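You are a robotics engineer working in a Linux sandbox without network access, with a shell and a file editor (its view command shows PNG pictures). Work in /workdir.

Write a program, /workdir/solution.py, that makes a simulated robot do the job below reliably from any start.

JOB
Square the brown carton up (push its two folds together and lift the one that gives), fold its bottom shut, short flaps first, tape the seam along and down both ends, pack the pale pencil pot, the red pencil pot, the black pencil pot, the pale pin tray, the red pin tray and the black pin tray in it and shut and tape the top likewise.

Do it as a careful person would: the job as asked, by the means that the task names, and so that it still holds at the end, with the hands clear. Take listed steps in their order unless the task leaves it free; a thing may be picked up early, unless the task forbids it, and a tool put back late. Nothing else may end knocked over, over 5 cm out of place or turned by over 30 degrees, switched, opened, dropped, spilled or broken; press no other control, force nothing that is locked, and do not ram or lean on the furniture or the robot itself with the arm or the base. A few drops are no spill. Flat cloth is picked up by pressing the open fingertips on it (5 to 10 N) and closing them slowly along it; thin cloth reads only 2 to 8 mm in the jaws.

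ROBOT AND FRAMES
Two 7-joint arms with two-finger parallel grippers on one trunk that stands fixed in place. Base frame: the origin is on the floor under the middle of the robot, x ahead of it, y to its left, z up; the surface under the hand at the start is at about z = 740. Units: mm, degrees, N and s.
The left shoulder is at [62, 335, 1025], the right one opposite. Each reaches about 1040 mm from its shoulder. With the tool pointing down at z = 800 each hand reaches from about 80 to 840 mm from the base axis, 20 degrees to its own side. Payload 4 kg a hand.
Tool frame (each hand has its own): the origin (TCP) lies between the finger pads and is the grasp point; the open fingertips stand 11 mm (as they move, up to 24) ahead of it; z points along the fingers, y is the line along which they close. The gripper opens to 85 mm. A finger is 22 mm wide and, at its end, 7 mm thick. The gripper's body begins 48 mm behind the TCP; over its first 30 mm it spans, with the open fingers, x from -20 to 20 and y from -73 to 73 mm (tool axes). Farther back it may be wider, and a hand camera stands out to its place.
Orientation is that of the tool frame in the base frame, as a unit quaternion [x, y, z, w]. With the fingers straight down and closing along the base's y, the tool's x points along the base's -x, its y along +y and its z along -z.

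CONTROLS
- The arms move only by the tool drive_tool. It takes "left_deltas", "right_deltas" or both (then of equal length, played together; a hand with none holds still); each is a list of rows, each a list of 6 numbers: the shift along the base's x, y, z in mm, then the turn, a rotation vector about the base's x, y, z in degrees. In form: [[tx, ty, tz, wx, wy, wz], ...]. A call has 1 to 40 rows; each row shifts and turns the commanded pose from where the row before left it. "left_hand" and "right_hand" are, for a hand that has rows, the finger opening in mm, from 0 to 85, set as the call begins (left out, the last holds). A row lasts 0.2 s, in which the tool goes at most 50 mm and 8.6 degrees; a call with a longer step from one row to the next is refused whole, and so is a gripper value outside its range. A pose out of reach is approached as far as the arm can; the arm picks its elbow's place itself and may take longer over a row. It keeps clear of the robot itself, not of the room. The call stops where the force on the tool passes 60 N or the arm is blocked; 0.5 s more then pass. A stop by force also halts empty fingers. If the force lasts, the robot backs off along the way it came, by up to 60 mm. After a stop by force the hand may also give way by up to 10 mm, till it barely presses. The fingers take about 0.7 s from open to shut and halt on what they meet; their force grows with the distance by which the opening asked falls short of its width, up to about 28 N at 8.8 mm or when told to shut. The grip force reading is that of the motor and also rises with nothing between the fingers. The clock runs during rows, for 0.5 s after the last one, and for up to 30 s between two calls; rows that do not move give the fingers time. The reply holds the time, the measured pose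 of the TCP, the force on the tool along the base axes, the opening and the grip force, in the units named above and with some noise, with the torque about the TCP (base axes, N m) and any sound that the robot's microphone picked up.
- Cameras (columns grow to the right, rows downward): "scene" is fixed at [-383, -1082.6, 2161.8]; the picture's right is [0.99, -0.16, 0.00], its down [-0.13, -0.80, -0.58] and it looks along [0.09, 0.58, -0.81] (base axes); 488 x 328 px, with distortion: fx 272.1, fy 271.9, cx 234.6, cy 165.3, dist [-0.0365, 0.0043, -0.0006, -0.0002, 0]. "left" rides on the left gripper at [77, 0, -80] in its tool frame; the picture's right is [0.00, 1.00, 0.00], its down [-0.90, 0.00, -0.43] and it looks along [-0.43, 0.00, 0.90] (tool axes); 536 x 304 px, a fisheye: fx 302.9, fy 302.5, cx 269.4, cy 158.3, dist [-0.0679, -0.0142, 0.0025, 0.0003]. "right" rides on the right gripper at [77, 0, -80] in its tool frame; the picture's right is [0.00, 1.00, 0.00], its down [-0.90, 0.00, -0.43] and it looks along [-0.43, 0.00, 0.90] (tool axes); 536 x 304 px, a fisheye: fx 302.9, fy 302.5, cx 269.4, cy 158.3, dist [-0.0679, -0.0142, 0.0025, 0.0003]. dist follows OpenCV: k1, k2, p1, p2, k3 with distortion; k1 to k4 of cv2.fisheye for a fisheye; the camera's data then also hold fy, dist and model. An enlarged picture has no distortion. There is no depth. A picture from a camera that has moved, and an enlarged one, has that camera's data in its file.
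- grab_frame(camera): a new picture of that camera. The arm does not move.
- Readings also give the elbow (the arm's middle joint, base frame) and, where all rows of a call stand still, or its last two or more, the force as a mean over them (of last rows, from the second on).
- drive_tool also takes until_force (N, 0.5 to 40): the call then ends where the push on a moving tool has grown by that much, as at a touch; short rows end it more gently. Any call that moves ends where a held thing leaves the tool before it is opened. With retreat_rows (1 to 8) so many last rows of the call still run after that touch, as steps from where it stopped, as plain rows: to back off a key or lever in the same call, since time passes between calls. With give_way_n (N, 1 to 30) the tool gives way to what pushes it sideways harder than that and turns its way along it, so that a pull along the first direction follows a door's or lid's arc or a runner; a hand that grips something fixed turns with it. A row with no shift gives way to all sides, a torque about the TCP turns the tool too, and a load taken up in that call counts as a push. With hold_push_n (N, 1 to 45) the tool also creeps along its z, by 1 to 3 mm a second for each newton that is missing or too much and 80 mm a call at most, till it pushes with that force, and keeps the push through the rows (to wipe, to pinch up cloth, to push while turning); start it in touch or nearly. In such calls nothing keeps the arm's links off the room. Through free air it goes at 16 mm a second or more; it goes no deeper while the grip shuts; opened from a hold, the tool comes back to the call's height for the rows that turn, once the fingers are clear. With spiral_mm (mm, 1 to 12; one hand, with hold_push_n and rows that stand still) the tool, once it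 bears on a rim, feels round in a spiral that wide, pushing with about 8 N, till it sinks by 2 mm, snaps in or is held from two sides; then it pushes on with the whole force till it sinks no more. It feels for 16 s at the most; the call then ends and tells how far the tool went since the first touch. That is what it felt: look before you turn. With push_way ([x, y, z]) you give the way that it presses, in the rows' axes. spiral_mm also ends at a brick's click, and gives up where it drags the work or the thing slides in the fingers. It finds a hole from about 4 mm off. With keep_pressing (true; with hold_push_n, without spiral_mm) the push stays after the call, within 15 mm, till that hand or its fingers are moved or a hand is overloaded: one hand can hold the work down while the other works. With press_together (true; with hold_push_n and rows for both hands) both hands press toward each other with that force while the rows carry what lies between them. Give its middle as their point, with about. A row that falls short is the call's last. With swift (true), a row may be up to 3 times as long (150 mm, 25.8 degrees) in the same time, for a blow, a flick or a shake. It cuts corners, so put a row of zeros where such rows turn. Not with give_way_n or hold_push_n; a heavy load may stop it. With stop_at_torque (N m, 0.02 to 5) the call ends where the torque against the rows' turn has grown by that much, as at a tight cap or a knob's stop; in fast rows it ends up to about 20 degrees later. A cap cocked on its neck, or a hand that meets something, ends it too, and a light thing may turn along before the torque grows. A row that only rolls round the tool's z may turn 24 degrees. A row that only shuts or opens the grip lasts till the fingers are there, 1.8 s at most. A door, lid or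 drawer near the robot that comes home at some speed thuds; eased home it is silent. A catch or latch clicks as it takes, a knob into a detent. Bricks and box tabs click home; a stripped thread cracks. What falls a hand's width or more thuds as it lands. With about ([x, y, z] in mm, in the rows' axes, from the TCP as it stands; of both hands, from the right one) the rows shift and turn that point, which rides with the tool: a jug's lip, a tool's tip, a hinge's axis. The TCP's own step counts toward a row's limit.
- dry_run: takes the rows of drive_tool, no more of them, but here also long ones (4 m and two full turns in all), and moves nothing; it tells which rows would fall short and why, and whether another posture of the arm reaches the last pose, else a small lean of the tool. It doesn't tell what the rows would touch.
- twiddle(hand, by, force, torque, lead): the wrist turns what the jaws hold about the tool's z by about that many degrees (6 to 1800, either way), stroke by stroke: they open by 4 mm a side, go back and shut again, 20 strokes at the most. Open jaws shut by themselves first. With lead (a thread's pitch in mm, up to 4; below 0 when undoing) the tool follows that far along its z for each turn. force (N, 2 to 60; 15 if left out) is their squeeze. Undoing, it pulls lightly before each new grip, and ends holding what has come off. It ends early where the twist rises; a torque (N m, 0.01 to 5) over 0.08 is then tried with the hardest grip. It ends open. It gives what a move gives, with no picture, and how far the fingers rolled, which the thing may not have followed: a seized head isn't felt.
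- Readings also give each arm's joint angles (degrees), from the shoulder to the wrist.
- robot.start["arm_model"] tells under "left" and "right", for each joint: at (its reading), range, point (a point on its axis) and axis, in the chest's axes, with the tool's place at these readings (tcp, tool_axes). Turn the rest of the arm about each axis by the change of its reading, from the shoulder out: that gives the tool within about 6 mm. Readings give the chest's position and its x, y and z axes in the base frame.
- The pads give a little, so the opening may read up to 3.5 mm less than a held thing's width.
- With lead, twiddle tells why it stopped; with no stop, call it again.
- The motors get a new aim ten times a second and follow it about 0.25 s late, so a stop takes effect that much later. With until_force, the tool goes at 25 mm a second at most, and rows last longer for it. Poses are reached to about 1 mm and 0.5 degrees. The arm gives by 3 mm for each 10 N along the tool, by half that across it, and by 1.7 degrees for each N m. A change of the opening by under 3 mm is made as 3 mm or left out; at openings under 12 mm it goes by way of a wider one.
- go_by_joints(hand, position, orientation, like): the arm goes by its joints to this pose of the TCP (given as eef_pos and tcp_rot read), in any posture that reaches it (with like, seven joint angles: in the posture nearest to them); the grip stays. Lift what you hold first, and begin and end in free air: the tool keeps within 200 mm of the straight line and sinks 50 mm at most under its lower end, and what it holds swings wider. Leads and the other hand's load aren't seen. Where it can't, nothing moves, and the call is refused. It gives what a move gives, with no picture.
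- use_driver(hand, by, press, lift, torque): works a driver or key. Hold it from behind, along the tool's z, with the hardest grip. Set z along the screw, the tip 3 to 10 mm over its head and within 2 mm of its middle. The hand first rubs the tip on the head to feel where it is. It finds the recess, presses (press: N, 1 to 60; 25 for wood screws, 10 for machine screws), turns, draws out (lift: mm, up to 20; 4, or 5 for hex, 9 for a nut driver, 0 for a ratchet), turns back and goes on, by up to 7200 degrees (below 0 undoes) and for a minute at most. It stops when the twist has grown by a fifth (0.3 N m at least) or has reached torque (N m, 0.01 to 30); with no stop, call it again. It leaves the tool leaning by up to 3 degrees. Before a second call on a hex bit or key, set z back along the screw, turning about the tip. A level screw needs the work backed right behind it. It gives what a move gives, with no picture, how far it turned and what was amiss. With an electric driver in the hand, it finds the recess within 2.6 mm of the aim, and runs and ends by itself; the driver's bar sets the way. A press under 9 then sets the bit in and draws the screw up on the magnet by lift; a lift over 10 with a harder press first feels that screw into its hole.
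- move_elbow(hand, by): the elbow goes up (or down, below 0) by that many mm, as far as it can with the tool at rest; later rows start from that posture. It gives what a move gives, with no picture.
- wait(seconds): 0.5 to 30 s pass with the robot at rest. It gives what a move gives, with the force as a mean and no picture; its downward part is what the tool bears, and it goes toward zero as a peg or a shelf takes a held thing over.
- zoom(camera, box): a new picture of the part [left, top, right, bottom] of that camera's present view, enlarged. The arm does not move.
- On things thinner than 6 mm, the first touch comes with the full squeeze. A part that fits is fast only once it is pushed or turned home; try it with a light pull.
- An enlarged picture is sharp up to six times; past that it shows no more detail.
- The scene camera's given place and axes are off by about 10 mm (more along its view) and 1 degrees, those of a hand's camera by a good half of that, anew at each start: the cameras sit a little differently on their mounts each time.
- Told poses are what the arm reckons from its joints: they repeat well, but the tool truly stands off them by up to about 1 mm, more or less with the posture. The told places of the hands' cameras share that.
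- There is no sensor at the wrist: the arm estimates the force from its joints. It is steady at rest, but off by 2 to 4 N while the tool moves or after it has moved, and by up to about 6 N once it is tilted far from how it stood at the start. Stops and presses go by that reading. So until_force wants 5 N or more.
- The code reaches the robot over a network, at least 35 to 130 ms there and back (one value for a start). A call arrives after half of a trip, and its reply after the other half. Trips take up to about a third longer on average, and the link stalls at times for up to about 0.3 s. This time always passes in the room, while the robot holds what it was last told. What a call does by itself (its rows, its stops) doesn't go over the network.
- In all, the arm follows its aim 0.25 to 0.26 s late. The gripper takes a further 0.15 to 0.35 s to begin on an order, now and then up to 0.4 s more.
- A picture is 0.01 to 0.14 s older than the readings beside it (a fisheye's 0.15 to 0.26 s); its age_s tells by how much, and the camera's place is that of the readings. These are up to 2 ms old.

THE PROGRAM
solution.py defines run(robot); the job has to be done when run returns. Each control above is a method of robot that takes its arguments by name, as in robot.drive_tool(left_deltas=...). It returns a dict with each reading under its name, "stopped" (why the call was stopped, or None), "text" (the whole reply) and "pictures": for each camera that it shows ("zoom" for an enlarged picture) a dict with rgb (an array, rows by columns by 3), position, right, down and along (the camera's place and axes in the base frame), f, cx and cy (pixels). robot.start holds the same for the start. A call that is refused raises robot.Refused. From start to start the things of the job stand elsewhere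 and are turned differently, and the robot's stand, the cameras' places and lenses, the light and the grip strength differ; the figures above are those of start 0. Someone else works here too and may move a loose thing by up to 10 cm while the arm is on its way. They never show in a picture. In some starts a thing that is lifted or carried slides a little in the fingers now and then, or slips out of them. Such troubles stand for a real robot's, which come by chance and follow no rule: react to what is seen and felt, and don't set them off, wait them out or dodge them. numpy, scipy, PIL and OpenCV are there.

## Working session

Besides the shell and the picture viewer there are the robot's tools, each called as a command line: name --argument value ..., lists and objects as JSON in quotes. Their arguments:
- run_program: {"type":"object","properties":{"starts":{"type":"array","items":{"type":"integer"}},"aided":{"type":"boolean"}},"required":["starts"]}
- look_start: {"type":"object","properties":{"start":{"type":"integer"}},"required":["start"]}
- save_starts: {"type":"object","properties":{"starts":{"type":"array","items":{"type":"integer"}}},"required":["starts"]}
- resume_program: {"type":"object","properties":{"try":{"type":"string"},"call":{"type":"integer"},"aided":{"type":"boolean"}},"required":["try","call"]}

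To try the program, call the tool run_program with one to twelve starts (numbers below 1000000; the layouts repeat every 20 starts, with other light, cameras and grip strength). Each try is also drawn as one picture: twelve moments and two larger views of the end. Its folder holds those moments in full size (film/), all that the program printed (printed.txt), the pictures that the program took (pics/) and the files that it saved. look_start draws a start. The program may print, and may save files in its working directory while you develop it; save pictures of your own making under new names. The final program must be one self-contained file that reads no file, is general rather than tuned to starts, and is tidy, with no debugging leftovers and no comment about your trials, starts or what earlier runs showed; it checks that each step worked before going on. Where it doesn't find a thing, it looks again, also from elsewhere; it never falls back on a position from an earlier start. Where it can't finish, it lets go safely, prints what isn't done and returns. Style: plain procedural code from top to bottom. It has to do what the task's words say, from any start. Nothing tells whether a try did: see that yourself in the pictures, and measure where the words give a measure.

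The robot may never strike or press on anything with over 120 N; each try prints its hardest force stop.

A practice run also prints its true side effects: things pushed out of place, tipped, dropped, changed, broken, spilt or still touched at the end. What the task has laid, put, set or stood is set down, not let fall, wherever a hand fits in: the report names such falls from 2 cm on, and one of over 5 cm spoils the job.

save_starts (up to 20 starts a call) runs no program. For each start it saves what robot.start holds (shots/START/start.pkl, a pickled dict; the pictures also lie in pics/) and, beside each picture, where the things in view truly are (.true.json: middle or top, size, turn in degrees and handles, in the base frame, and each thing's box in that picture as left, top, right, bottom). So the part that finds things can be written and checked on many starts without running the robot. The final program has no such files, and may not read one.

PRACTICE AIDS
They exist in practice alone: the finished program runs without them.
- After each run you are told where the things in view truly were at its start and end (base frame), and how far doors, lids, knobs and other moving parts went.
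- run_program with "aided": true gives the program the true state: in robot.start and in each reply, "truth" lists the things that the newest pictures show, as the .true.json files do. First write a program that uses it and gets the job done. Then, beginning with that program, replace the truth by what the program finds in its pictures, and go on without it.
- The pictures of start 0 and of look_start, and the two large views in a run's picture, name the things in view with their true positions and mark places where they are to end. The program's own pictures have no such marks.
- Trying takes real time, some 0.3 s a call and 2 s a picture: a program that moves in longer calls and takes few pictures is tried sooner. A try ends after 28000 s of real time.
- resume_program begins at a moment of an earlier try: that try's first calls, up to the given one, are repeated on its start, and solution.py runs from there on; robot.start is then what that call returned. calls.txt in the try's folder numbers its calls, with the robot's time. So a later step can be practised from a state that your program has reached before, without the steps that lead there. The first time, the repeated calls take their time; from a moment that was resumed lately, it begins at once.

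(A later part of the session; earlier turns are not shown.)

```bash
cd /workdir; cat s/e_job.py
```

```text
# ---------------------------------------------------------------- looking

def shoot(hand):
    picture = now.robot.grab_frame(camera=hand)['pictures'][hand]
    return read_picture(hand, picture, {h: (pose_of(h), gap_of(h)) for h in HANDS})


def shoot_from(views):
    """A shot from each of the hands' poses."""
    travel(views, 85)
    shots = []
    for poses in zip(*views.values()):
        move({hand: [pose] for hand, pose in zip(views, poses)}, rest=1, give=40)
        shots += [shoot(hand) for hand in views]
    return shots


def survey():
    """Find the table and all the things on it, and calibrate the cameras on them."""
    views = {}
    for hand, middle in (('left', 120), ('right', -380)):
        out = -SIDE[hand]
        views[hand] = [view_pose((x, middle + out * y, z), (to_x, middle + out * to_y, TABLE), -heading(-out * roll)[0])
                       for x, y, z, to_x, to_y, roll in ((420, -60, 1170, 480, 40, 70), (470, 0, 1340, 490, 0, 0),
                                                         (440, 60, 1170, 480, -80, -80), (460, 0, 1170, 420, -70, 0))]
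    shots = shoot_from(views)
    regions = {'flat carton': ((470, -260, -90), 280, 45), 'tape gun': ((480, -550, 0), 280, 75),
               'leaflet': ((740, -240, -90), 280, 36)}
    regions.update({name: ((480, 140, 0), 400, 45 if size is POT else 90) for name, size in ITEMS.items()})
    now.places = {name: search(name, shots, np.array(region[0], float), *region[1:])[0] for name, region in regions.items()}
    calibrate(shots)
    found = {name: locate(name, shots, *region, trusted=False) for name, region in regions.items()}
    now.places = {name: place for name, (place, sure) in found.items()}
    calibrate(shots)
    now.table_edges = table_edges(shots)
    for name, (place, sure) in found.items():
        if sure < (0.4 if name == 'leaflet' else SURE):
            look_at(name, HANDS if name in ('flat carton', 'leaflet') else ['left' if place[1] > -200 else 'right'])
    now.gun_home = now.places['tape gun']


def views_of(place, hands, offsets):
    """Each hand's view of a place from its own side; offsets are outward, away from the robot, and up."""
    u, v = heading(place[2] if len(place) > 3 else -90)
    middle = np.array([*place[:2], TABLE + 60])
    return {hand: [view_pose(middle + SIDE[hand] * out * u + away * v + up * UP, middle - 25 * v, -v)
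                   for out, away, up in offsets] for hand in hands}


def apart(first, second):
    return np.linalg.norm((first - second)[:3] * [1, 1, 2])


def glance(name, hands, tolerance=12):
    """Whether the hands, as they stand, see the thing still in its place. Its place is brought up to date."""
    expected, shots = now.places[name], [shoot(hand) for hand in hands]
    place, sure = locate(name, shots, expected, 130, 90 if name in ITEMS else 45)
    report(name, place, sure, shots)
    if sure >= SURE:
        now.places[name] = place
    return sure >= SURE and apart(place, expected) < tolerance


def look_for(guesses, hands=HANDS):
    """Find a thing afresh in one of the guessed attitudes, from further places if need be. Returns its name."""
    for offsets, span in (([(210, -30, 400)], 130), ([(170, -90, 520), (260, 40, 460)], 250)):
        shots, found = shoot_from(views_of(next(iter(guesses.values())), hands, offsets)), []
        for name, guess in guesses.items():
            place, sure = locate(name, shots, guess, span, 180 if name == 'tape gun' else 90 if name in ITEMS else 45)
            report(name, place, sure, shots)
            found.append((sure, name, place))
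            if sure > 0.85:
                break
        sure, name, place = max(found, key=lambda entry: entry[0])
        if sure >= (0.4 if name == 'leaflet' else 0.72):
            now.places = others(*guesses) | {name: place}
            return name
    raise Failed(f'the {name} is not to be found')


def look_at(name, hands=HANDS):
    look_for({name: now.places[name]}, hands)


def come_near(name, plan, gap, height=1090):
    """Bring the hands to the start of the paths that plan gives, till the thing is seen to be still in place."""
    for _ in range(4):
        expected, paths = now.places[name], plan()
        travel(paths, gap, height)
        if glance(name, list(paths)):
            return
        if now.places[name] is expected:
            look_at(name, list(paths))
            if apart(now.places[name], expected) < 12:
                return travel(plan(), gap, height)
    raise Failed(f'the {name} does not stay in one place')


def become(name, goal_name, place):
    """The carton has been given a new attitude or place: see that it has it."""
    guesses = {goal_name: place} | {name: now.places[name]} if name != goal_name else {name: place}
    if look_for(guesses) != goal_name:
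        raise Failed('the carton has not come along')


# ---------------------------------------------------------------- the tape gun

def take(name, hand, grip, width):
    """Shut the fingers, which should stop at that width."""
    opening = gap_of(hand)
    set_fingers(hand, 0)
    if not width[0] < gap_of(hand) < width[1]:
        set_fingers(hand, round(min(opening, 85)))
        raise Failed(f'the fingers missed the {name}')
    position, rotation = pose_of(hand)
    now.held, now.holder, now.grip = name, hand, grip
    now.load = [(solid - position) @ rotation for solid in shape(name, now.places[name])]


def grip_gun(slant):
    grip = gun_grip(slant)

    def path():
        pose = on_lying_gun(now.places['tape gun'], grip)
        return [shifted(pose, 30 * UP - 80 * pose[1][:, 2]), shifted(pose, 40 * UP), pose]
    come_near('tape gun', lambda: {'right': path()}, 45)
    move({'right': path()[1:2]}, step=15, rest=1)
    if not glance('tape gun', ['right']):
        raise Failed('the tape gun is no longer under the hand')
    descend({'right': path()[1:]})
    take('tape gun', 'right', grip, (16, 27))


def release_gun(place):
    now.held, now.places['tape gun'] = None, place
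    set_fingers('right', 45)
    move({'right': [shifted(now.aim['right'], 70 * UP)]}, step=20)


def find_gun():
    if not glance('tape gun', ['right'], 50):
        look_at('tape gun', ['right'])


def slide_gun(goal):
    """Slide the gun along the table, if it is not there yet."""
    for _ in range(3):
        if np.linalg.norm((now.places['tape gun'] - goal) * [1, 1, 3]) < 15:
            return
        grip_gun(0)
        move({'right': [on_lying_gun(place, now.grip) for place in between(now.places['tape gun'], goal)]}, step=12, swing=4, rest=1)
        release_gun(goal)
        find_gun()
    raise Failed('the tape gun does not go where it should')


def check_grip():
    """See how the gun sits in the fingers, by the red hub of its roll."""
    (position, rotation), shot = pose_of('right'), shoot('right')

    def grip_at(change):
        return now.grip[0] + change[:3], spin(change[3:]) @ now.grip[1]

    def hub(change):
        grip = grip_at(change)
        return [position + (drum(*HUB[:2], 37.5, HUB[2:]) - grip[0]) @ grip[1] @ rotation.T]
    tape = shot.rgb[..., 1] - shot.rgb[..., 2]
    shot.clear[:] = 1
    shot.rgb, level = np.dstack([tape] * 3), 0.4 * np.percentile(np.append(tape[shot.warm > 0.9], 0.5), 80)
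    change, sure = fit(hub, np.zeros(6), np.array([10, 1, 8, 1.5, 10, 1.5]), [shot], (16, 9, 4, 2), lambda _: level - tape)
    report('grip', change, sure, [shot], hub(change))
    if sure < 0.5 or gap_of('right') < 16:
        raise Failed('the tape gun has turned in the fingers')
    now.grip = grip_at(change)


def put_gun_down():
    place = now.places['tape gun']
    travel({'right': [shifted(on_lying_gun(place, now.grip), rise * UP) for rise in (110, 0)]}, height=1200)
    check_grip()
    pose = on_lying_gun(place, now.grip)
    move({'right': [shifted(pose, 15 * UP)]}, step=20)
    move({'right': [shifted(pose, -4 * UP)]}, step=3, rest=1, touch=7)
    release_gun(place)
    find_gun()


# ---------------------------------------------------------------- squaring and turning the carton

def drag_flat_carton(goal):
    """Slide the flat carton with two fingertips pressed on its near flaps."""
    def pose(place, height):
        u, v = heading(place[2])
        return touching(np.array([*place[:2], TABLE + height]) + 60 * u - 85 * v, UP, tool_axes(-UP, v), 85)
    come_near('flat carton', lambda: {'right': [pose(now.places['flat carton'], 200), pose(goal, 3)]}, 85)
    start = now.places['flat carton']
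    move({'right': [pose(start, 25)]})
    move({'right': [pose(start, 3)] + [pose(place, 3) for place in between(start, goal)] + [pose(goal, 25)]}, step=5, swing=2)
    now.places['flat carton'] = goal
    look_at('flat carton')


def square_up():
    """Push the folds together till the walls rise, bend them well past square, and let them come back."""
    def poses(angles, apart=0, rise=0):
        return {hand: [shifted(squaring_pose(hand, now.places['flat carton'], angle, apart), rise * UP) for angle in angles]
                for hand in HANDS}

    def approach():
        for _ in range(2):
            goal = squaring_place()
            if np.array_equal(goal, now.places['flat carton']):
                break
            drag_flat_carton(goal)
        return {hand: poses([2], 16, 150)[hand] + way for hand, way in poses([2, 80, 135]).items()}
    come_near('flat carton', approach, 50)
    move(poses([2], 16, 30), rest=1)
    if not glance('flat carton', HANDS):
        raise Failed('the flat carton is no longer between the hands')
    descend(poses([2], 16))
    move(poses([2]), step=3, give=15)
    move(poses(np.arange(4, 136, 2.5)), rest=4, give=15)
    move(poses(np.arange(132, 84, -2.5)), rest=1, give=15)
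    move(poses([85], 40), step=8)
    flat = now.places['flat carton']
    lying = carton_at(*flat[:2] + 18 * heading(flat[2])[0][:2], flat[2])
    lying[3] = 12
    become('flat carton', 'lying carton', lying)


def carry(name, goal_name, goal):
    """Take the carton between both hands to goal."""
    def paths():
        ends = name, now.places[name], goal_name, goal
        return {hand: carrying_path(hand, *ends, styles[hand]) for hand in HANDS}

    def approach():
        planes = obstacles(others(name))
        styles.update({hand: carrying_style(hand, name, now.places[name], goal_name, goal, planes)[0] for hand in HANDS})
        return {hand: [shifted(path[0], 130 * UP)] + path for hand, path in paths().items()}
    styles = {}
    come_near(name, approach, 85)
    descend({hand: path[:1] for hand, path in paths().items()})
    for first, last, step in ((1, 2, 6), (2, 10, 18), (10, 11, 5), (11, 12, 6)):
        move({hand: path[first:last] for hand, path in paths().items()}, step=step, swing=5, give=12)
    become(name, goal_name, goal)


def stand_bottom_up():
    carry('lying carton', 'inverted carton', work_place('lying carton', 'inverted carton', taping_reach))


def stand_upright():
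    if 'inverted carton' in now.places:
        now.packing_place = work_place('inverted carton', 'upright carton', packing_reach)
        carry('inverted carton', 'lying carton', resting_place(now.packing_place))
    carry('lying carton', 'upright carton', now.packing_place)


def slide_to_taping_place():
    name = 'upright carton'
    goal = work_place(name, name, taping_reach)
    carry(name, name, np.r_[goal[:3], now.places[name][3:]])


# ---------------------------------------------------------------- the flaps

def fold_flaps(name):
    """Fold the short flaps in and hold them, then fold the long flaps over them."""
    top, u, v = top_of(name)
    angles = dict(zip(('left', 'right', 'near', 'far'), now.places[name][4:8]))

    def leaning(angle, camera_side):
        return tool_axes(-UP * cos(angle) + u * sin(angle), camera_side)

    def short(hand, angle, stand_off=0, lean=-22):
        point, normal = flap_face(top + 26 * v, SIDE[hand] * u, True, angle,
                                  np.interp(angle, [55, 90], [64, 42 if hand == 'left' else 66]))
        point = point + normal * (1.5 + stand_off)
        if hand == 'left':
            return touching(point, normal, leaning(35, -u))
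        return touching(point, normal, leaning(lean, v), 85, 1)

    def long(hand, angle, press=0):
        """A push on its face would shove the light carton along, so a long flap is taken down by its edge."""
        out = SIDE[hand] * v
        point, _ = flap_face(top + (-68 if hand == 'left' else 45) * u, out, False, angle,
                             FLAP - np.interp(angle, [10, 35, 70], [7, 2.5, 0]))
        point = point + (1.5 * abs(sin(angle)) - press) * UP + np.interp(angle, [0, 60, 90], [2, 3, 18]) * out
        return touching(point, UP, leaning(35, v)) if hand == 'left' else touching(point, UP, leaning(0, v), 85)

    def fold_long(hand, start):
        over = shifted(long(hand, start), 28 * UP)
        move({hand: [raised(hand, now.aim[hand], over[0][2]), over]}, step=25)
        move({hand: [long(hand, start)]}, step=5, give=12)
        move({hand: [long(hand, angle) for angle in np.linspace(start, 90, 18)] + [long(hand, 90, 10)]},
             step=8, rest=3, give=15, touch=28)
        report('fold', None, 0, [])
        if force_on(hand)[2] < 8 or pose_of(hand)[0][2] > long(hand, 90)[0][2] + 6:
            raise Failed('a long flap has not come down')
    begin = min(angles['left'], angles['right'], 0)
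    travel({hand: [shifted(short(hand, begin, 22), 70 * UP), short(hand, 95, lean=0), long(hand, 0), long(hand, 90)]
            for hand in HANDS}, 85)
    set_fingers('left', 0)
    if max(angles['near'], angles['far']) < 30:
        descend({hand: [short(hand, begin, 22)] for hand in HANDS})
        move({hand: [short(hand, angle) for angle in np.linspace(begin - 5, 95, 16)] + [short(hand, 95, lean=0)]
              for hand in HANDS}, step=8, swing=4, give=12)
    fold_long('left', angles['near'])
    fold_long('right', angles['far'])
    move({hand: [shifted(now.aim[hand], 90 * UP)] for hand in HANDS}, step=12)
    now.places[name][4:8] = 88, 88, 50, 50
    look_at(name)
    if now.places[name][4:6].min() < 65 or now.places[name][6:8].min() < 25:
        raise Failed('the flaps have sprung open')


def spread_long_flaps():
    """Bend both long flaps outward, so that a hand gets down between them."""
    name = 'upright carton'
    top, u, v = top_of(name)

    def inside(hand, angle):
        point, normal = flap_face(top, SIDE[hand] * v, False, angle, 66)
        return touching(point - 1.5 * normal, -normal, tool_axes(-UP * cos(30) - SIDE[hand] * u * sin(30), -v))
    travel({hand: [shifted(inside(hand, 22), 70 * UP), inside(hand, -50)] for hand in HANDS}, 0)
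    move({hand: [inside(hand, 22)] for hand in HANDS}, step=15)
    move({hand: [inside(hand, angle) for angle in np.linspace(15, -50, 14)] for hand in HANDS}, step=8, rest=2, give=12)
    move({hand: [inside(hand, -25), inside(hand, 0), shifted(inside(hand, 0), 60 * UP)] for hand in HANDS}, step=12)
    now.places[name][6:8] = -14
    look_at(name)


# ---------------------------------------------------------------- taping

def tape_seam(name):
    """One strip: up the right end, along the seam and down the left end, where it is torn off."""
    top, u, v = top_of(name)

    def on_wall(end, height, pitch, force=8):
        return rolling_pose(top + end * 111.5 * u + height * UP, end * u, u, pitch, now.grip, force)

    def on_top(along, pitch, force=8):
        return rolling_pose(top + along * u + 1.5 * UP, UP, u, pitch, now.grip, force)

    def on_edge(end, angle, pitch, force=8):
        normal = end * u * cos(angle) + UP * sin(angle)
        return rolling_pose(top + end * 107.5 * u - 2.5 * UP + 4 * normal, normal, u, pitch, now.grip, force)

    def roll(poses):
        now.heard = ''
        move({'right': poses}, step=5, swing=4, give=20)
        report('roll', None, 'rip' in now.heard, [])

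    grip_gun(50)
    move({'right': [shifted(now.aim['right'], 60 * UP)]}, step=10)
    travel({'right': [shifted(on_wall(1, 0, 115), 70 * u + 40 * UP), on_wall(1, -55, 122), on_top(0, 118), on_top(0, 40),
                      on_wall(-1, 0, 26), on_wall(-1, -55, 26)]}, height=1200)
    check_grip()
    straddle = touching(top - 60 * u + 1.5 * UP, UP, tool_axes(-UP * cos(35) + u * sin(35), UP), 85)
    steady = touching(top - 60 * u + 62 * v + 1.5 * UP, UP, tool_axes(0.9 * u - 0.55 * v - UP, v))
    travel({'left': [shifted(straddle, 90 * UP), straddle, shifted(straddle, 40 * UP), shifted(steady, 40 * UP), steady]}, 85)
    move({'left': [shifted(straddle, -17 * UP)]}, step=7, give=25)
    move({'right': [shifted(on_wall(1, -55, 122), 35 * u)]}, step=25)
    move({'right': [on_wall(1, -55, 122)]}, step=4, rest=1, give=20)
    roll([on_wall(1, -4, 122)] + [on_edge(1, angle, 120) for angle in range(0, 91, 15)] + [on_top(105, 118), on_top(0, 118)])
    move({'left': [shifted(straddle, 40 * UP)]}, step=10)
    move({'left': [shifted(steady, 40 * UP), shifted(steady, 8 * UP)]}, {'left': 0}, step=20)
    move({'left': [shifted(steady, -17 * UP)]}, step=4, give=25)
    move({'right': [on_top(0, pitch, 3) for pitch in np.linspace(118, 40, 12)]}, give=20)
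    command('move_elbow', hand='right', by=200)
    check_grip()
    roll([on_top(0, 40), on_top(-105, 34)])
    command('move_elbow', hand='right', by=200)
    roll([on_edge(-1, angle, 26 + angle / 12, 11 - angle / 30) for angle in range(90, -1, -15)])
    roll([on_wall(-1, -4, 26, 11), on_wall(-1, -55, 26, 11)])
    now.heard = ''
    move({'right': [shifted(now.aim['right'], -95 * u + 20 * UP)]}, step=8, give=20)
    report('snap', None, 'snap' in now.heard, [])
    move({'left': [shifted(steady, 40 * UP)]}, step=10)
    move({'left': [shifted(steady, 200 * UP + [0, 150, 0])]})
    move({'right': [shifted(now.aim['right'], 110 * UP), shifted(on_top(0, 60), 90 * UP)]})
    put_gun_down()
    now.places[name][4:8] = 90
    look_at(name)


# ---------------------------------------------------------------- packing

def pack(name):
    """Take a pot or tray by one of its walls and set it down in its place in the carton."""
    carton, choice = 'upright carton', []

    def path():
        return packing_path(name, now.places[name], choice[1])

    def approach():
        choice[:] = packing_choice(name)
        stand_by(other(choice[0]))
        return {choice[0]: path()}
    come_near(name, approach, 24, 1020)
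    hand = choice[0]
    move({hand: [shifted(path()[1], 35 * UP)]}, step=20, rest=1)
    if not glance(name, [hand], 8):
        raise Failed(f'the {name} is no longer under the hand')
    descend({hand: [shifted(path()[1], 30 * UP), path()[1]]})
    take(name, hand, (path()[1], None), (2, 9))
    move({hand: path()[2:5]}, step=30, rest=1)
    expected = now.places[carton]
    if glance(carton, [hand], 9):
        now.places[carton] = expected
    above, put = path()[4:]
    move({hand: [above]})
    move({hand: [shifted(put, -4 * UP)]}, step=5, rest=1, touch=6, give=10)
    report('put', None, pose_of(hand)[0][2] - put[0][2], [])
    if pose_of(hand)[0][2] > put[0][2] + 22:
        raise Failed(f'the {name} does not go down into its place')
    now.held = None
    del now.places[name]
    set_fingers(hand, 15)
    move({hand: [shifted(now.aim[hand], 25 * UP)]}, step=8)
    move({hand: [above]}, step=25)


# ---------------------------------------------------------------- the job

def withdraw():
    """After a mishap: give way to whatever presses, set down what is held, and take the hands up and aside."""
    for hand in HANDS:
        push = force_on(hand) * [1, 1, 0]
        if np.linalg.norm(push) > 7:
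            move({hand: [shifted(now.aim[hand], 20 * unit(push))]}, step=8, give=40)
    move({hand: [shifted(now.aim[hand], 30 * UP)] for hand in HANDS}, step=10, give=60)
    move({hand: [raised(hand, now.aim[hand], 1090)] for hand in HANDS}, step=25, give=60)
    if now.held == 'tape gun':
        stand_by('left')
        put_gun_down()
    elif now.held:
        hand, pose = now.holder, now.grip[0]
        travel({hand: [shifted(pose, 40 * UP), pose]})
        move({hand: [shifted(pose, -4 * UP)]}, step=4, touch=6, give=10)
        now.held = None
        set_fingers(hand, 24)
    for hand in sorted(HANDS, key=lambda hand: SIDE[hand] * now.aim[hand][0][1] > 0):
        stand_by(hand)


def look_again():
    look_at(next(name for name in now.places if 'carton' in name))


def attempt(step):
    """Do a step, over again where it goes wrong. Returns whether it is done."""
    for count in range(5):
        try:
            if count:
                withdraw()
                look_again()
            step()
            return True
        except (Failed, now.robot.Refused) as trouble:
            mishap(trouble)
    return False


def begin(robot):
    now.robot, now.last, now.held, now.heard = robot, robot.start, None, ''
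    now.aim = {hand: pose_of(hand) for hand in HANDS}
    now.mount = {hand: np.zeros(6) for hand in HANDS}
    now.table_colour = {}
    read_arms(robot.start)


STEPS = [('find the things', survey),
         ('make room for the carton', lambda: slide_gun(parking_place())),
         ('square the carton up', square_up),
         ('stand it bottom up', stand_bottom_up),
         ('fold its bottom shut', lambda: fold_flaps('inverted carton')),
         ('tape its bottom', lambda: tape_seam('inverted carton')),
         ('stand it upright', stand_upright),
         ('open its top', spread_long_flaps),
         *[(f'pack the {name}', lambda name=name: pack(name)) for name in ITEMS],
         ('bring it within reach of the tape gun', slide_to_taping_place),
         ('fold its top shut', lambda: fold_flaps('upright carton')),
         ('tape its top', lambda: tape_seam('upright carton')),
         ('put the tape gun back', lambda: slide_gun(now.gun_home))]
```

```bash
cd /workdir; ls runs | tail -20; ls runs/061_start0 | head -50; cat w/tr.sh; cat w/z.py; nproc; free -g | head -2
```

```text
051_start3
052_start3
053_start0
053_start1
053_start2
053_start6
054_start3
055_start0
055_start1
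055_start2
055_start6
056_start1
057_start1
058_start1
059_start1
060_start1
061_start0
061_start2
061_start4
061_start5
calls.txt
film
film.png
log.txt
pics
printed.txt
solution.py
state01.txt
state02.txt
state03.txt
state04.txt
state05.txt
state06.txt
trace.txt
v001.pkl
v001_tape_gun.png
v002.pkl
v002_tape_gun.png
v003.pkl
v003_tape_gun.png
v004.pkl
v004_flat_carton.png
v005.pkl
v005_flat_carton.png
v006.pkl
v006_lying_carton.png
v007.pkl
v007_lying_carton.png
v008.pkl
v008_inverted_carton.png
v009.pkl
v009_inverted_carton.png
v010.pkl
v010_tape_gun.png
v011.pkl
v011_tape_gun.png
v012.pkl
v012_grip.png
v013.pkl
v013_grip.png
v014.pkl
v014_grip.png
v015.pkl
v015_tape_gun.png
v016.pkl
v016_inverted_carton.png
v017.pkl
v017_inverted_carton.png
v018.pkl
v018_inverted_carton.png
#!/bin/bash
# tr.sh from to [j|f|jf]
f=$(ls -d /workdir/runs/* | tail -1); [ -n "$RUN" ] && f=$(ls -d /workdir/runs/$RUN*)
awk -v a=${1:-0} -v b=${2:-99999} '$1>=a && $1<=b' $f/trace.txt | { [[ $3 == *j* ]] && cat || sed 's/ J\[[^]]*\] E\[[^]]*\]//g'; } | { [[ $3 == *f* ]] && cat || sed -E 's/[a-z][bt]=[-0-9]+ ?//g'; } | sed 's/\[ /[/g' | cut -c1-260
import sys,glob,os
sys.path.insert(0,'/workdir/w'); from mont import mont
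import cv2
run=os.environ.get('RUN') and glob.glob('/workdir/runs/'+os.environ['RUN']+'*')[0] or sorted(glob.glob('/workdir/runs/*'))[-1]
fs=sorted(glob.glob(run+'/z*.png'))
if len(sys.argv)>2: fs=[f for f in fs if float(sys.argv[1])<=float(f[-10:-4])<=float(sys.argv[2])]
cols=4 if len(fs)<=12 else 5
mont([cv2.resize(cv2.imread(f),(1400//cols,)*2,interpolation=cv2.INTER_AREA) for f in fs],cols,'/workdir/w/m.png',1,[f[-10:-4] for f in fs])
2
               total        used        free      shared  buff/cache   available
Mem:               3           0           3           0           0           3
```

```bash
cd /workdir; for r in 060 059; do d=$(ls -d runs/${r}*|head -1); echo $d; tail -30 $d/log.txt; ls $d/state*; done
```

```text
runs/060_start1
!! 634 pack:1293 the red pin tray is no longer under the hand
  655 upright carton [ 421 -379  -91   -1    1    2  -28  -27   90   90   90   90] 0.96 err [ 1.1 -0.2  0. ] rb=90 rt=-0 lt=0 bt=-28 ft=-31 lw=89
  668 red pin tray [419.8 126.2  51. ] 1.00 err [1.8 0.2 0. ]
  672 red pin tray [420.  126.2  50.6] 1.00 err [ 2.   0.2 -0.4]
  674 red pin tray [420.2 126.1  50.5] 1.00 err [ 2.2  0.1 -0.5]
  685 upright carton [ 421 -379  -90   -1    2    1  -28  -39   90   90   90   90] 0.98 err [ 1.1 -0.9  0. ] bb=90 bt=-28 rt=-0 ft=-31 lt=0 lw=89
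  696 put  -1.10 F [0.4 2.1 0.1] [ 1.4 -1.1  0.5]
13 pack the black pin tray t 702.0
  707 black pin tray [573.4  10.5   9.3] 0.98 err [ 1.4 -0.5  0.3]
  709 black pin tray [573.7  10.    9.6] 0.96 err [ 1.7 -1.   0.6]
!! 716 pack:1296>move:253>check_hold:225 the black pin tray has slipped out of the fingers
  736 upright carton [ 421 -379  -91   -1    1    2  -27  -27   90   90   90   90] 0.97 err [ 1.2 -0.2  0. ] rb=90 rt=-0 lt=0 bt=-28 ft=-31 lw=89
  748 black pin tray [615.   63.4  16.6] 1.00 err [ 2.  -0.6 -0.4]
  768 black pin tray [612.4  63.2  16.8] 0.97 err [-0.6 -0.8 -0.2]
  770 black pin tray [612.1  64.5  17.4] 0.99 err [-0.9  0.5  0.4]
!! 779 pack:1296>move:253>check_hold:225 the black pin tray has slipped out of the fingers heard: thud
  812 upright carton [ 421 -379  -91   -1    2    2  -27  -27   90   90   90   90] 0.95 err [ 1.1 -0.1  0. ] rb=90 lt=0 rt=-0 bt=-28 ft=-31 lw=89
  832 black pin tray [612.1  64.5  17.4] 0.00 err [154.1  37.5 -12.6]
  847 black pin tray [460.3  26.8  29.8] 0.75 err [ 2.3 -0.2 -0.2]
  852 black pin tray [459.3  27.1  30.1] 1.00 err [1.3 0.1 0.1]
  854 black pin tray [459.5  26.8  30.1] 0.99 err [ 1.5 -0.2  0.1]
  865 upright carton [ 420 -382  -90    0    0    3  -24  -31   90   90   90   90] 0.96  rb=90 bb=90 rt=-0 bt=-28 ft=-31 lt=0
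  876 put  1.00 F [1.6 1.2 0.4] [-0.3  0.5  1.1]
14 bring it within reach of the tape gun t 883.2
  908 upright carton [ 417 -378  -92   -3   -1   -4  -34  -30   90   90   90   89] 0.81 err [-2.7 -0.9  0. ] lb=90 rb=90 lt=0 rt=-0 ft=-31 bt=-28 lw=89
  946 upright carton [ 464 -319  -69   -1    1    2  -26  -28   90   90   90   90] 0.95 err [0.8 1.  0. ] rb=90 rt=-0 lt=0 bt=-27 ft=-31 lw=89
15 fold its top shut t 945.9
  990 fold  0.00 F [ 0.8 -1.3  6. ] [0.2 0.6 2.8]
!! 990 fold_flaps:1197>fold_long:1188 a long flap has not come down
!! 990 mishap:1429 
runs/060_start1/state13.txt
runs/060_start1/state14.txt
runs/060_start1/state15.txt
runs/059_start1
8 pack the pale pencil pot t 486.9
  506 pale pencil pot [438.9  33.4  11.3] 1.00 err [0.9 1.4 0.3]
  522 put  5.90 F [0.8 0.9 0.3] [-2.9 -1.5 16.1]
  528 upright carton [ 417 -381  -90   -1   -1    5  -29  -28   90   90   90   90] 0.88 err [-2.1 -2.1  0. ] lb=90 ft=-31 lt=0 bt=-28 rt=-0 lw=89
9 pack the red pencil pot t 528.5
  535 red pencil pot [494.4 207.5   7.9] 1.00 err [-0.6 -0.5 -0.1]
  552 put  5.90 F [ 0.5  0.6 -0.2] [ 0.6 -1.2  1.2]
  559 upright carton [ 419 -377  -91   -2    2    1  -29  -34   90   90   90   90] 0.95 err [-0.3  1.2  0. ] fb=90 ft=-31 rt=-0 lt=0 bt=-28 lw=89
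10 pack the black pencil pot t 558.8
  576 black pencil pot [534.4 114.   40.6] 1.00 err [ 0.4 -2.   0.6]
  593 put  5.90 F [0.5 0.8 0.1] [0.8 1.6 1.9]
  599 upright carton [ 419 -375  -91   -1    4   -1  -29  -25   90   90   90   90] 0.86 err [-0.9  3.3  0. ] rb=90 ft=-31 rt=-0 bt=-28 lt=0 lw=89
11 pack the pale pin tray t 599.0
  606 pale pin tray [ 388.4 -106.5  -43.3] 1.00 err [ 0.4 -2.5 -0.3]
  620 put  5.90 F [ 0.9  1.  -0.9] [ 0.9 -0.7  0.6]
  627 upright carton [ 420 -376  -91   -1    4    1  -29  -30   90   90   90   90] 0.96  lb=90 bb=90 lt=0 bt=-28 ft=-31 rt=-0 lw=89
12 pack the red pin tray t 627.0
  633 red pin tray [406.7 199.2  51. ] 1.00 err [1.7 0.2 0. ]
runs/059_start1/state09.txt
runs/059_start1/state10.txt
runs/059_start1/state11.txt
runs/059_start1/state12.txt
```

```bash
cd /workdir; cat runs/061_start0/log.txt | cut -c1-200; RUN=061_start0 w/tr.sh 200 330 j
```

```text
0 find the things t 0.0
1 make room for the carton t 15.1
  40 tape gun [ 446.6 -704.4   23.5] 0.96 err [-2.4  0.6  0.5]
  42 tape gun [ 446.8 -705.4   23.8] 0.99 err [-2.2 -0.4  0.8]
  53 tape gun [ 485.4 -700.6   23.7] 0.96 err [-2.6 -0.6  0.7]
2 square the carton up t 53.3
  68 flat carton [ 450.1 -381.7 -105.3] 0.64 
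  70 flat carton [ 451.5 -380.6 -105.7] 0.76 
  101 lying carton [ 449 -401 -105   15   -1    1  -18   -2    0    0    0    1] 0.97 err [ 1.7  0.7 -1.1] bb=0 lb=0 rb=-0 bt=0 lt=0 rt=-0 lw=75
3 stand it bottom up t 100.9
  126 lying carton [ 448 -400 -106   16   -1    1  -18   -2    1    0   -1    0] 0.97 err [ 0.6  1.5 -1.4] bb=0 lb=0 rb=-0 bt=0 lt=0 rt=-0 lw=75
  160 inverted carton [ 423 -339  -80    0    2    1    0    2    0    0    1    1] 0.95 err [0.4 1.9 0. ] rb=-0 lb=0 fb=0 bb=0 rt=-0 lw=90
4 fold its bottom shut t 159.8
  203 fold  0.00 F [ 2.   2.2 11.9] [ 0.  -1.6  3.3]
  214 fold  0.00 F [ 5.1  0.5 10.7] [-3.6 -0.7 20.8]
  220 inverted carton [ 418 -337  -83    1   88   88   51   45    0    0    2    1] 0.98 err [-0.4  1.4  0. ] rb=88 lb=88 fb=52 bb=46 rt=-0 lw=89
5 tape its bottom t 219.8
  224 tape gun [ 487.2 -699.2   23.8] 0.94 err [-0.8  0.8  0.8]
  226 tape gun [ 487.9 -699.4   24.3] 0.86 err [-0.1  0.6  1.3]
  242 grip [3.9 0.2 0.1 0.3 0.5 0.7] 1.00 true centre [0.9 0.5 0.2] handle [ 0.6 -0.5 -0.8]
  264 roll  1.00 F [ 0.6  8.4 22.6] [  2.6 -12.7  -3.2]
  277 grip [-8.8 -0.5 -8.8  0.7 18.8 -1.6] 0.94 true centre [ 5.1 -1.5  4. ] handle [  7.6  -0.4 -17.5]
  284 roll  0.00 F [-3.2  4.  18.3] [ 0.3 -6.8  0.3]
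  288 roll  0.00 F [-6.7  7.6 20. ] [ 5.3 -7.2  6.8]
  291 roll  0.00 F [ 1.1 -1.1 16.7] [-1.9  3.3  9.9]
  294 snap  0.00 F [ 0.9  0.4 17.1] [-0.2  1.4 -1.6]
  311 grip [-14.1   0.1   9.3  -0.3 -19.4   0.5] 1.00 true centre [ 2.  -0.7 -0.1] handle [ 2.1 -0.5 -0.8]
  319 tape gun [ 490.2 -697.    25. ] 0.88 err [-0.8  2.   1. ]
  325 inverted carton [ 401 -267 -120    2   90   90   90   90    0    0    0    1] 0.98 err [0.8 0.9 0. ] fb=34 lb=88 bb=52 rb=89 ft=2 lw=88
6 stand it upright t 324.8
  358 inverted carton [ 401 -264 -120    2   90   90   86   90    1   -2    1    1] 0.93 err [0.6 3.  0. ] lb=88 rb=89 fb=34 bb=52 lt=0 rt=-0 lw=88
!! 365 stand_upright:1144>carry:1133>move:268 the left hand did not get where it should right hand out of reach, approached as far as the arm can: row 1 (row 1: joint 4 at its end (1 is at the shoulde
  398 inverted carton [ 401 -266 -120    2   90   90   90   88    0    0    2    1] 0.97 err [0.8 1.7 0. ] rb=89 lb=88 fb=34 bb=52 rt=-0 lw=88
  430 inverted carton [ 401 -265 -120    2   90   90   90   88    1   -1    1    1] 0.93 err [0.9 2.1 0. ] rb=89 lb=88 fb=34 bb=52 rt=-0 lt=0 lw=88
!! 437 stand_upright:1144>carry:1133>move:268 the left hand did not get where it should right hand out of reach, approached as far as the arm can: row 1 (row 1: joint 4 at its end (1 is at the shoulde
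  469 inverted carton [ 401 -266 -120    2   90   90   91   88    0    0    2    1] 0.98 err [0.8 1.7 0. ] rb=89 lb=88 fb=34 bb=52 rt=-0 lw=88
  498 inverted carton [ 401 -264 -120    2   90   90   85   88    1   -1    1    1] 0.92 err [0.7 3.  0. ] rb=89 lb=88 fb=34 bb=52 rt=-0 lt=0 lw=88
!! 505 stand_upright:1144>carry:1133>move:268 the left hand did not get where it should right hand out of reach, approached as far as the arm can: row 1 (row 1: joint 4 at its end (1 is at the shoulde
  538 inverted carton [ 401 -266 -120    2   90   90   90   87    0    0    3    1] 0.98 err [0.7 1.6 0. ] rb=89 lb=88 fb=34 bb=52 rt=-0 lw=88
  566 inverted carton [ 401 -264 -120    2   90   90   90   88    1   -1    2    1] 0.93 err [0.6 3.3 0. ] rb=89 lb=88 fb=34 bb=52 rt=-0 lt=0 lw=88
!! 574 stand_upright:1144>carry:1133>move:268 the left hand did not get where it should right hand out of reach, approached as far as the arm can: row 1 (row 1: joint 4 at its end (1 is at the shoulde
  608 inverted carton [ 401 -266 -120    2   90   90   91   88    0    0    3    1] 0.98 err [1.  1.7 0. ] rb=89 lb=88 fb=34 bb=52 rt=-0 lw=88
  640 inverted carton [ 401 -265 -120    2   90   90   91   88    1   -1    1    1] 0.92 err [0.8 2.6 0. ] rb=89 lb=88 fb=34 bb=52 rt=-0 lt=0 lw=88
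!! 648 stand_upright:1144>carry:1133>move:268 the left hand did not get where it should right hand out of reach, approached as far as the arm can: row 1 (row 1: joint 4 at its end (1 is at the shoulde
!! 648 mishap:1429  right hand out of reach, approached as far as the arm can: row 1 (row 1: joint 4 at its end (1 is at the shoulder); short by 5.0 mm and 0.0 degrees)
203.3 fold_long:4 L[394 -261 940] F[2 2 12] g0 J[44 38 -17 86 -9 25 -57] E[250 157 1358] |lw=88 [340 -347 869] y-81 t90
205.4 fold_long:2 R[512 -369 1030] F[2 0 1] g85 J[-9 22 -5 83 2 76 13] E[211 -358 1417] |lw=88 [340 -347 869] y-81 t90
207.2 fold_long:3 R[512 -369 1008] F[2 0 12] g86 J[-8 22 -5 86 2 72 13] E[215 -358 1415] |lw=88 [340 -347 869] y-81 t90
213.7 fold_long:4 R[449 -379 929] F[-4 -1 21] g86 J[-11 19 -4 107 2 54 15] E[196 -362 1422] |lw=88 [343 -347 869] y-81 t90
215.9 fold_flaps:43 L[391 -261 1021] F[0 0 1] g0 J[45 32 -15 78 -9 39 -60] E[223 175 1380] R[449 -379 1008] F[1 -1 0] g85 J[-11 14 -4 97 1 69 16] E[160 -355 1433] |lw=89 [337 -346 869] y-83 t90
216.8 shoot_from:2 L[391 -261 1089] F[1 -2 0] g0 J[46 30 -14 70 -8 50 -63] E[208 184 1390] R[448 -380 1089] F[2 -1 0] g85 J[-11 11 -4 86 1 83 16] E[140 -351 1437] |lw=89 [337 -346 869] y-83 t90
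218.8 shoot_from:2 L[333 -192 1106] F[2 1 1] g85 J[78 18 6 86 28 50 -103] E[92 206 1426] R[388 -507 1105] F[1 2 1] g85 J[-47 12 12 93 -36 91 67] E[118 -400 1436] |lw=89 [337 -346 869] y-83 t90
219.8 shoot_from:5 L[333 -192 1106] F[2 1 1] g85 J[78 18 5 86 28 50 -103] E[92 206 1426] R[388 -508 1105] F[1 2 1] g85 J[-47 12 12 93 -36 91 67] E[118 -400 1436] |lw=89 [337 -346 869] y-83 t90
221.2 come_near:4 R[388 -508 1105] F[1 2 1] g85 J[-47 12 12 93 -36 91 67] E[118 -400 1436] |lw=89 [337 -346 869] y-83 t90
224.3 come_near:4 R[391 -760 851] F[1 -1 -1] g45 J[-72 52 9 87 -59 72 139] E[154 -647 1285] |lw=89 [337 -346 869] y-83 t90
226.5 grip_gun:7 R[449 -735 809] F[-1 2 -2] g45 J[-67 55 6 89 -64 64 140] E[188 -652 1264] |lw=89 [337 -346 869] y-83 t90
229.5 grip_gun:10 R[451 -736 771] F[-1 0 2] g45 J[-67 60 6 88 -66 63 143] E[197 -667 1237] |lw=89 [337 -346 869] y-83 t90
232.1 take:3 R[450 -736 770] F[-1 1 0] g22 J[-67 60 6 88 -66 63 144] E[196 -667 1237] |lw=89 [337 -346 869] y-83 t90
234.0 tape_seam:20 R[451 -735 830] F[1 4 -8] g22 J[-67 53 7 89 -63 66 138] E[188 -642 1277] |lw=89 [337 -346 869] y-83 t90 [488 -700 829] y24 t1
236.3 tape_seam:21 R[451 -736 1199] F[0 0 -5] g22 J[-66 31 10 56 -55 99 93] E[145 -532 1384] |lw=89 [337 -346 869] y-83 t90 [488 -700 1198] y24 t1
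242.4 tape_seam:21 R[453 -628 1116] F[1 2 -5] g22 J[-94 76 -126 81 52 88 174] E[18 -734 1135] |lw=89 [337 -346 869] y-83 t90 [454 -622 1066] y99 t89
243.3 tape_seam:26 L[333 -192 1106] F[2 -1 1] g85 J[78 18 5 86 28 50 -103] E[92 206 1426] |lw=89 [337 -346 869] y-83 t90 [453 -623 1066] y99 t89
246.9 tape_seam:26 L[411 -271 1022] F[-1 0 0] g85 J[33 40 -38 72 13 42 19] E[287 192 1351] |lw=89 [337 -346 869] y-83 t90 [453 -622 1066] y99 t89
250.7 tape_seam:27 L[412 -274 932] F[3 3 20] g88 J[33 45 -35 81 15 28 19] E[310 174 1326] |lw=89 [337 -346 869] y-83 t90 [453 -622 1066] y99 t89
252.2 tape_seam:28 R[450 -611 1003] F[1 1 -3] g22 J[-97 89 -120 93 57 80 172] E[-5 -746 1039] |lw=89 [338 -346 869] y-83 t90 [451 -601 954] y97 t90
254.8 tape_seam:29 R[445 -581 1004] F[0 -10 -5] g22 J[-98 87 -120 101 58 75 167] E[-15 -744 1051] |lw=89 [338 -346 869] y-83 t90 [447 -574 954] y97 t90
263.3 tape_seam:30 R[433 -473 1073] F[4 -12 -3] g41 J[-98 74 -126 113 55 68 150] E[-8 -727 1148] |lw=89 [334 -344 869] y-84 t90 [429 -496 1021] y-152 t72 heard: rip, rip, snap
264.4 tape_seam:30 R[431 -461 1073] F[3 -13 -3] g43 J[-97 73 -127 114 55 67 148] E[-7 -725 1155] |lw=89 [331 -340 869] y-86 t90 [427 -486 1022] y-144 t69
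266.1 tape_seam:31 L[410 -272 970] F[0 0 0] g85 J[33 42 -36 78 14 34 19] E[299 183 1338] |lw=88 [332 -238 869] y-114 t90 [400 -449 1017] y152 t61 STOP stopped in row 6 (left hand): the held thing left the tool;
266.9 tape_seam:31 L[410 -270 974] F[1 -1 -1] g85 J[33 42 -36 77 13 35 20] E[299 185 1339] |lw=88 [332 -238 869] y-114 t90 [400 -449 1017] y152 t61
268.4 tape_seam:32 L[433 -265 976] F[0 -1 1] g4 J[30 47 -36 66 1 48 5] E[327 182 1314] |lw=88 [333 -237 869] y-115 t90 [400 -449 1017] y152 t61 STOP stopped in row 5 (left hand): the held thing left the tool;
271.0 tape_seam:32 L[479 -254 953] F[-1 -1 4] g0 J[24 58 -33 54 -20 60 -29] E[388 191 1248] |lw=88 [334 -237 869] y-115 t90 [400 -449 1017] y151 t61
272.9 tape_seam:33 L[481 -254 940] F[-1 0 18] g0 J[24 59 -33 56 -21 58 -27] E[392 192 1244] |lw=88 [337 -238 869] y-115 t90 [400 -449 1017] y151 t61
275.9 tape_seam:34 R[400 -217 1072] F[-1 -4 -7] g22 J[-92 -11 -149 124 62 69 113] E[45 -247 1437] |lw=88 [342 -222 869] y-121 t90 [378 -272 1051] y-121 t70
276.7 tape_seam:35 R[400 -217 1071] F[-1 -4 -7] g22 J[-92 -11 -149 124 62 69 113] E[45 -248 1438] |lw=88 [342 -222 869] y-121 t90 [378 -272 1051] y-121 t70
283.5 tape_seam:37 R[396 -91 1059] F[0 -7 0] g24 J[-78 -28 -146 123 72 66 97] E[1 -139 1396] |lw=88 [341 -219 869] y-122 t90 [403 -155 1043] y-85 t88
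284.9 tape_seam:38 R[396 -91 1059] F[1 -7 1] g24 J[-78 -28 -147 123 72 66 97] E[4 -140 1396] |lw=88 [341 -219 869] y-122 t90 [403 -155 1043] y-85 t88
288.1 tape_seam:39 R[395 -68 1035] F[5 -7 7] g26 J[-82 -37 -153 119 71 70 99] E[7 -80 1359] |lw=88 [338 -217 869] y-122 t90 [406 -133 1028] y-79 t97
291.0 tape_seam:40 R[391 -61 986] F[-2 3 10] g34 J[-88 -43 -162 120 74 72 89] E[30 -43 1332] |lw=88 [337 -217 869] y-122 t90 [410 -124 996] y-77 t87
294.2 tape_seam:42 R[379 34 1000] F[0 1 -2] g30 J[-90 -45 -168 101 68 81 103] E[41 -33 1322] |lw=88 [330 -212 868] y-122 t90 [404 -28 1003] y-75 t84
295.9 tape_seam:44 L[479 -253 983] F[0 0 0] g0 J[25 56 -32 52 -20 63 -32] E[379 190 1261] |lw=88 [329 -212 868] y-122 t90 [405 -29 1003] y-75 t84
297.6 tape_seam:45 L[479 -103 1143] F[-2 -1 2] g0 J[9 40 -35 55 -24 82 -32] E[325 294 1350] |lw=88 [329 -212 868] y-122 t90 [405 -29 1003] y-75 t84
300.3 tape_seam:46 R[416 -268 1202] F[-1 0 -7] g22 J[-72 30 -148 126 79 87 112] E[105 -530 1393] |lw=88 [331 -224 869] y-120 t90 [441 -310 1153] y-60 t100
301.0 put_gun_down:2 R[416 -267 1202] F[0 0 -7] g22 J[-72 29 -148 126 79 87 112] E[105 -529 1393] |lw=88 [331 -224 869] y-120 t90 [441 -310 1154] y-60 t100
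305.4 change_posture:3 R[431 -503 1242] F[1 -2 -6] g22 J[-63 30 -86 52 36 117 101] E[145 -519 1391] |lw=88 [331 -224 869] y-120 t90 [407 -462 1190] y100 t44
308.8 change_posture:3 R[444 -738 1200] F[0 3 -5] g22 J[-74 36 -31 39 -11 100 69] E[121 -566 1368] |lw=88 [331 -224 869] y-120 t90 [498 -697 1174] y23 t18
311.3 put_gun_down:2 R[445 -738 872] F[2 1 -6] g22 J[-80 47 -30 85 -12 50 90] E[106 -632 1314] |lw=88 [331 -224 869] y-120 t90 [499 -696 846] y23 t19
313.2 put_gun_down:5 R[432 -744 787] F[1 3 -4] g22 J[-96 68 -41 86 -18 43 112] E[14 -715 1188] |lw=88 [331 -224 869] y-120 t90 [490 -700 784] y24 t1
315.4 put_gun_down:6 R[432 -743 772] F[-1 0 -3] g22 J[-96 70 -42 86 -18 42 113] E[11 -721 1174] |lw=88 [331 -224 869] y-120 t90 [490 -699 770] y24 t1 STOP stopped in row 8 (right hand): the force on the tool changed
317.8 release_gun:2 R[432 -743 773] F[-1 0 -2] g45 J[-96 70 -41 86 -18 42 113] E[13 -720 1176] |lw=88 [331 -224 869] y-120 t90
319.1 release_gun:3 R[433 -743 842] F[0 2 -3] g45 J[-97 62 -43 87 -19 47 108] E[11 -696 1227] |lw=88 [331 -224 869] y-120 t90
321.2 shoot_from:2 L[479 -103 1142] F[-2 -1 1] g0 J[9 40 -35 55 -24 82 -32] E[325 294 1349] R[433 -743 1090] F[-1 0 -2] g45 J[-97 41 -47 72 -23 73 90] E[20 -602 1344] |lw=88 [331 -224 869] y-120 t90
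323.9 shoot_from:2 L[335 -185 1106] F[2 -1 1] g85 J[74 16 1 88 28 48 -100] E[98 219 1429] R[374 -504 1107] F[1 1 -2] g85 J[-94 14 -44 95 -27 83 55] E[47 -431 1433] |lw=88 [331 -224 869] y-120 t90
324.8 shoot_from:5 L[335 -185 1106] F[2 -1 1] g85 J[74 16 1 88 28 48 -100] E[98 219 1429] R[374 -504 1107] F[1 0 -2] g85 J[-94 15 -44 95 -27 83 55] E[47 -431 1433] |lw=88 [331 -224 869] y-120 t90
```

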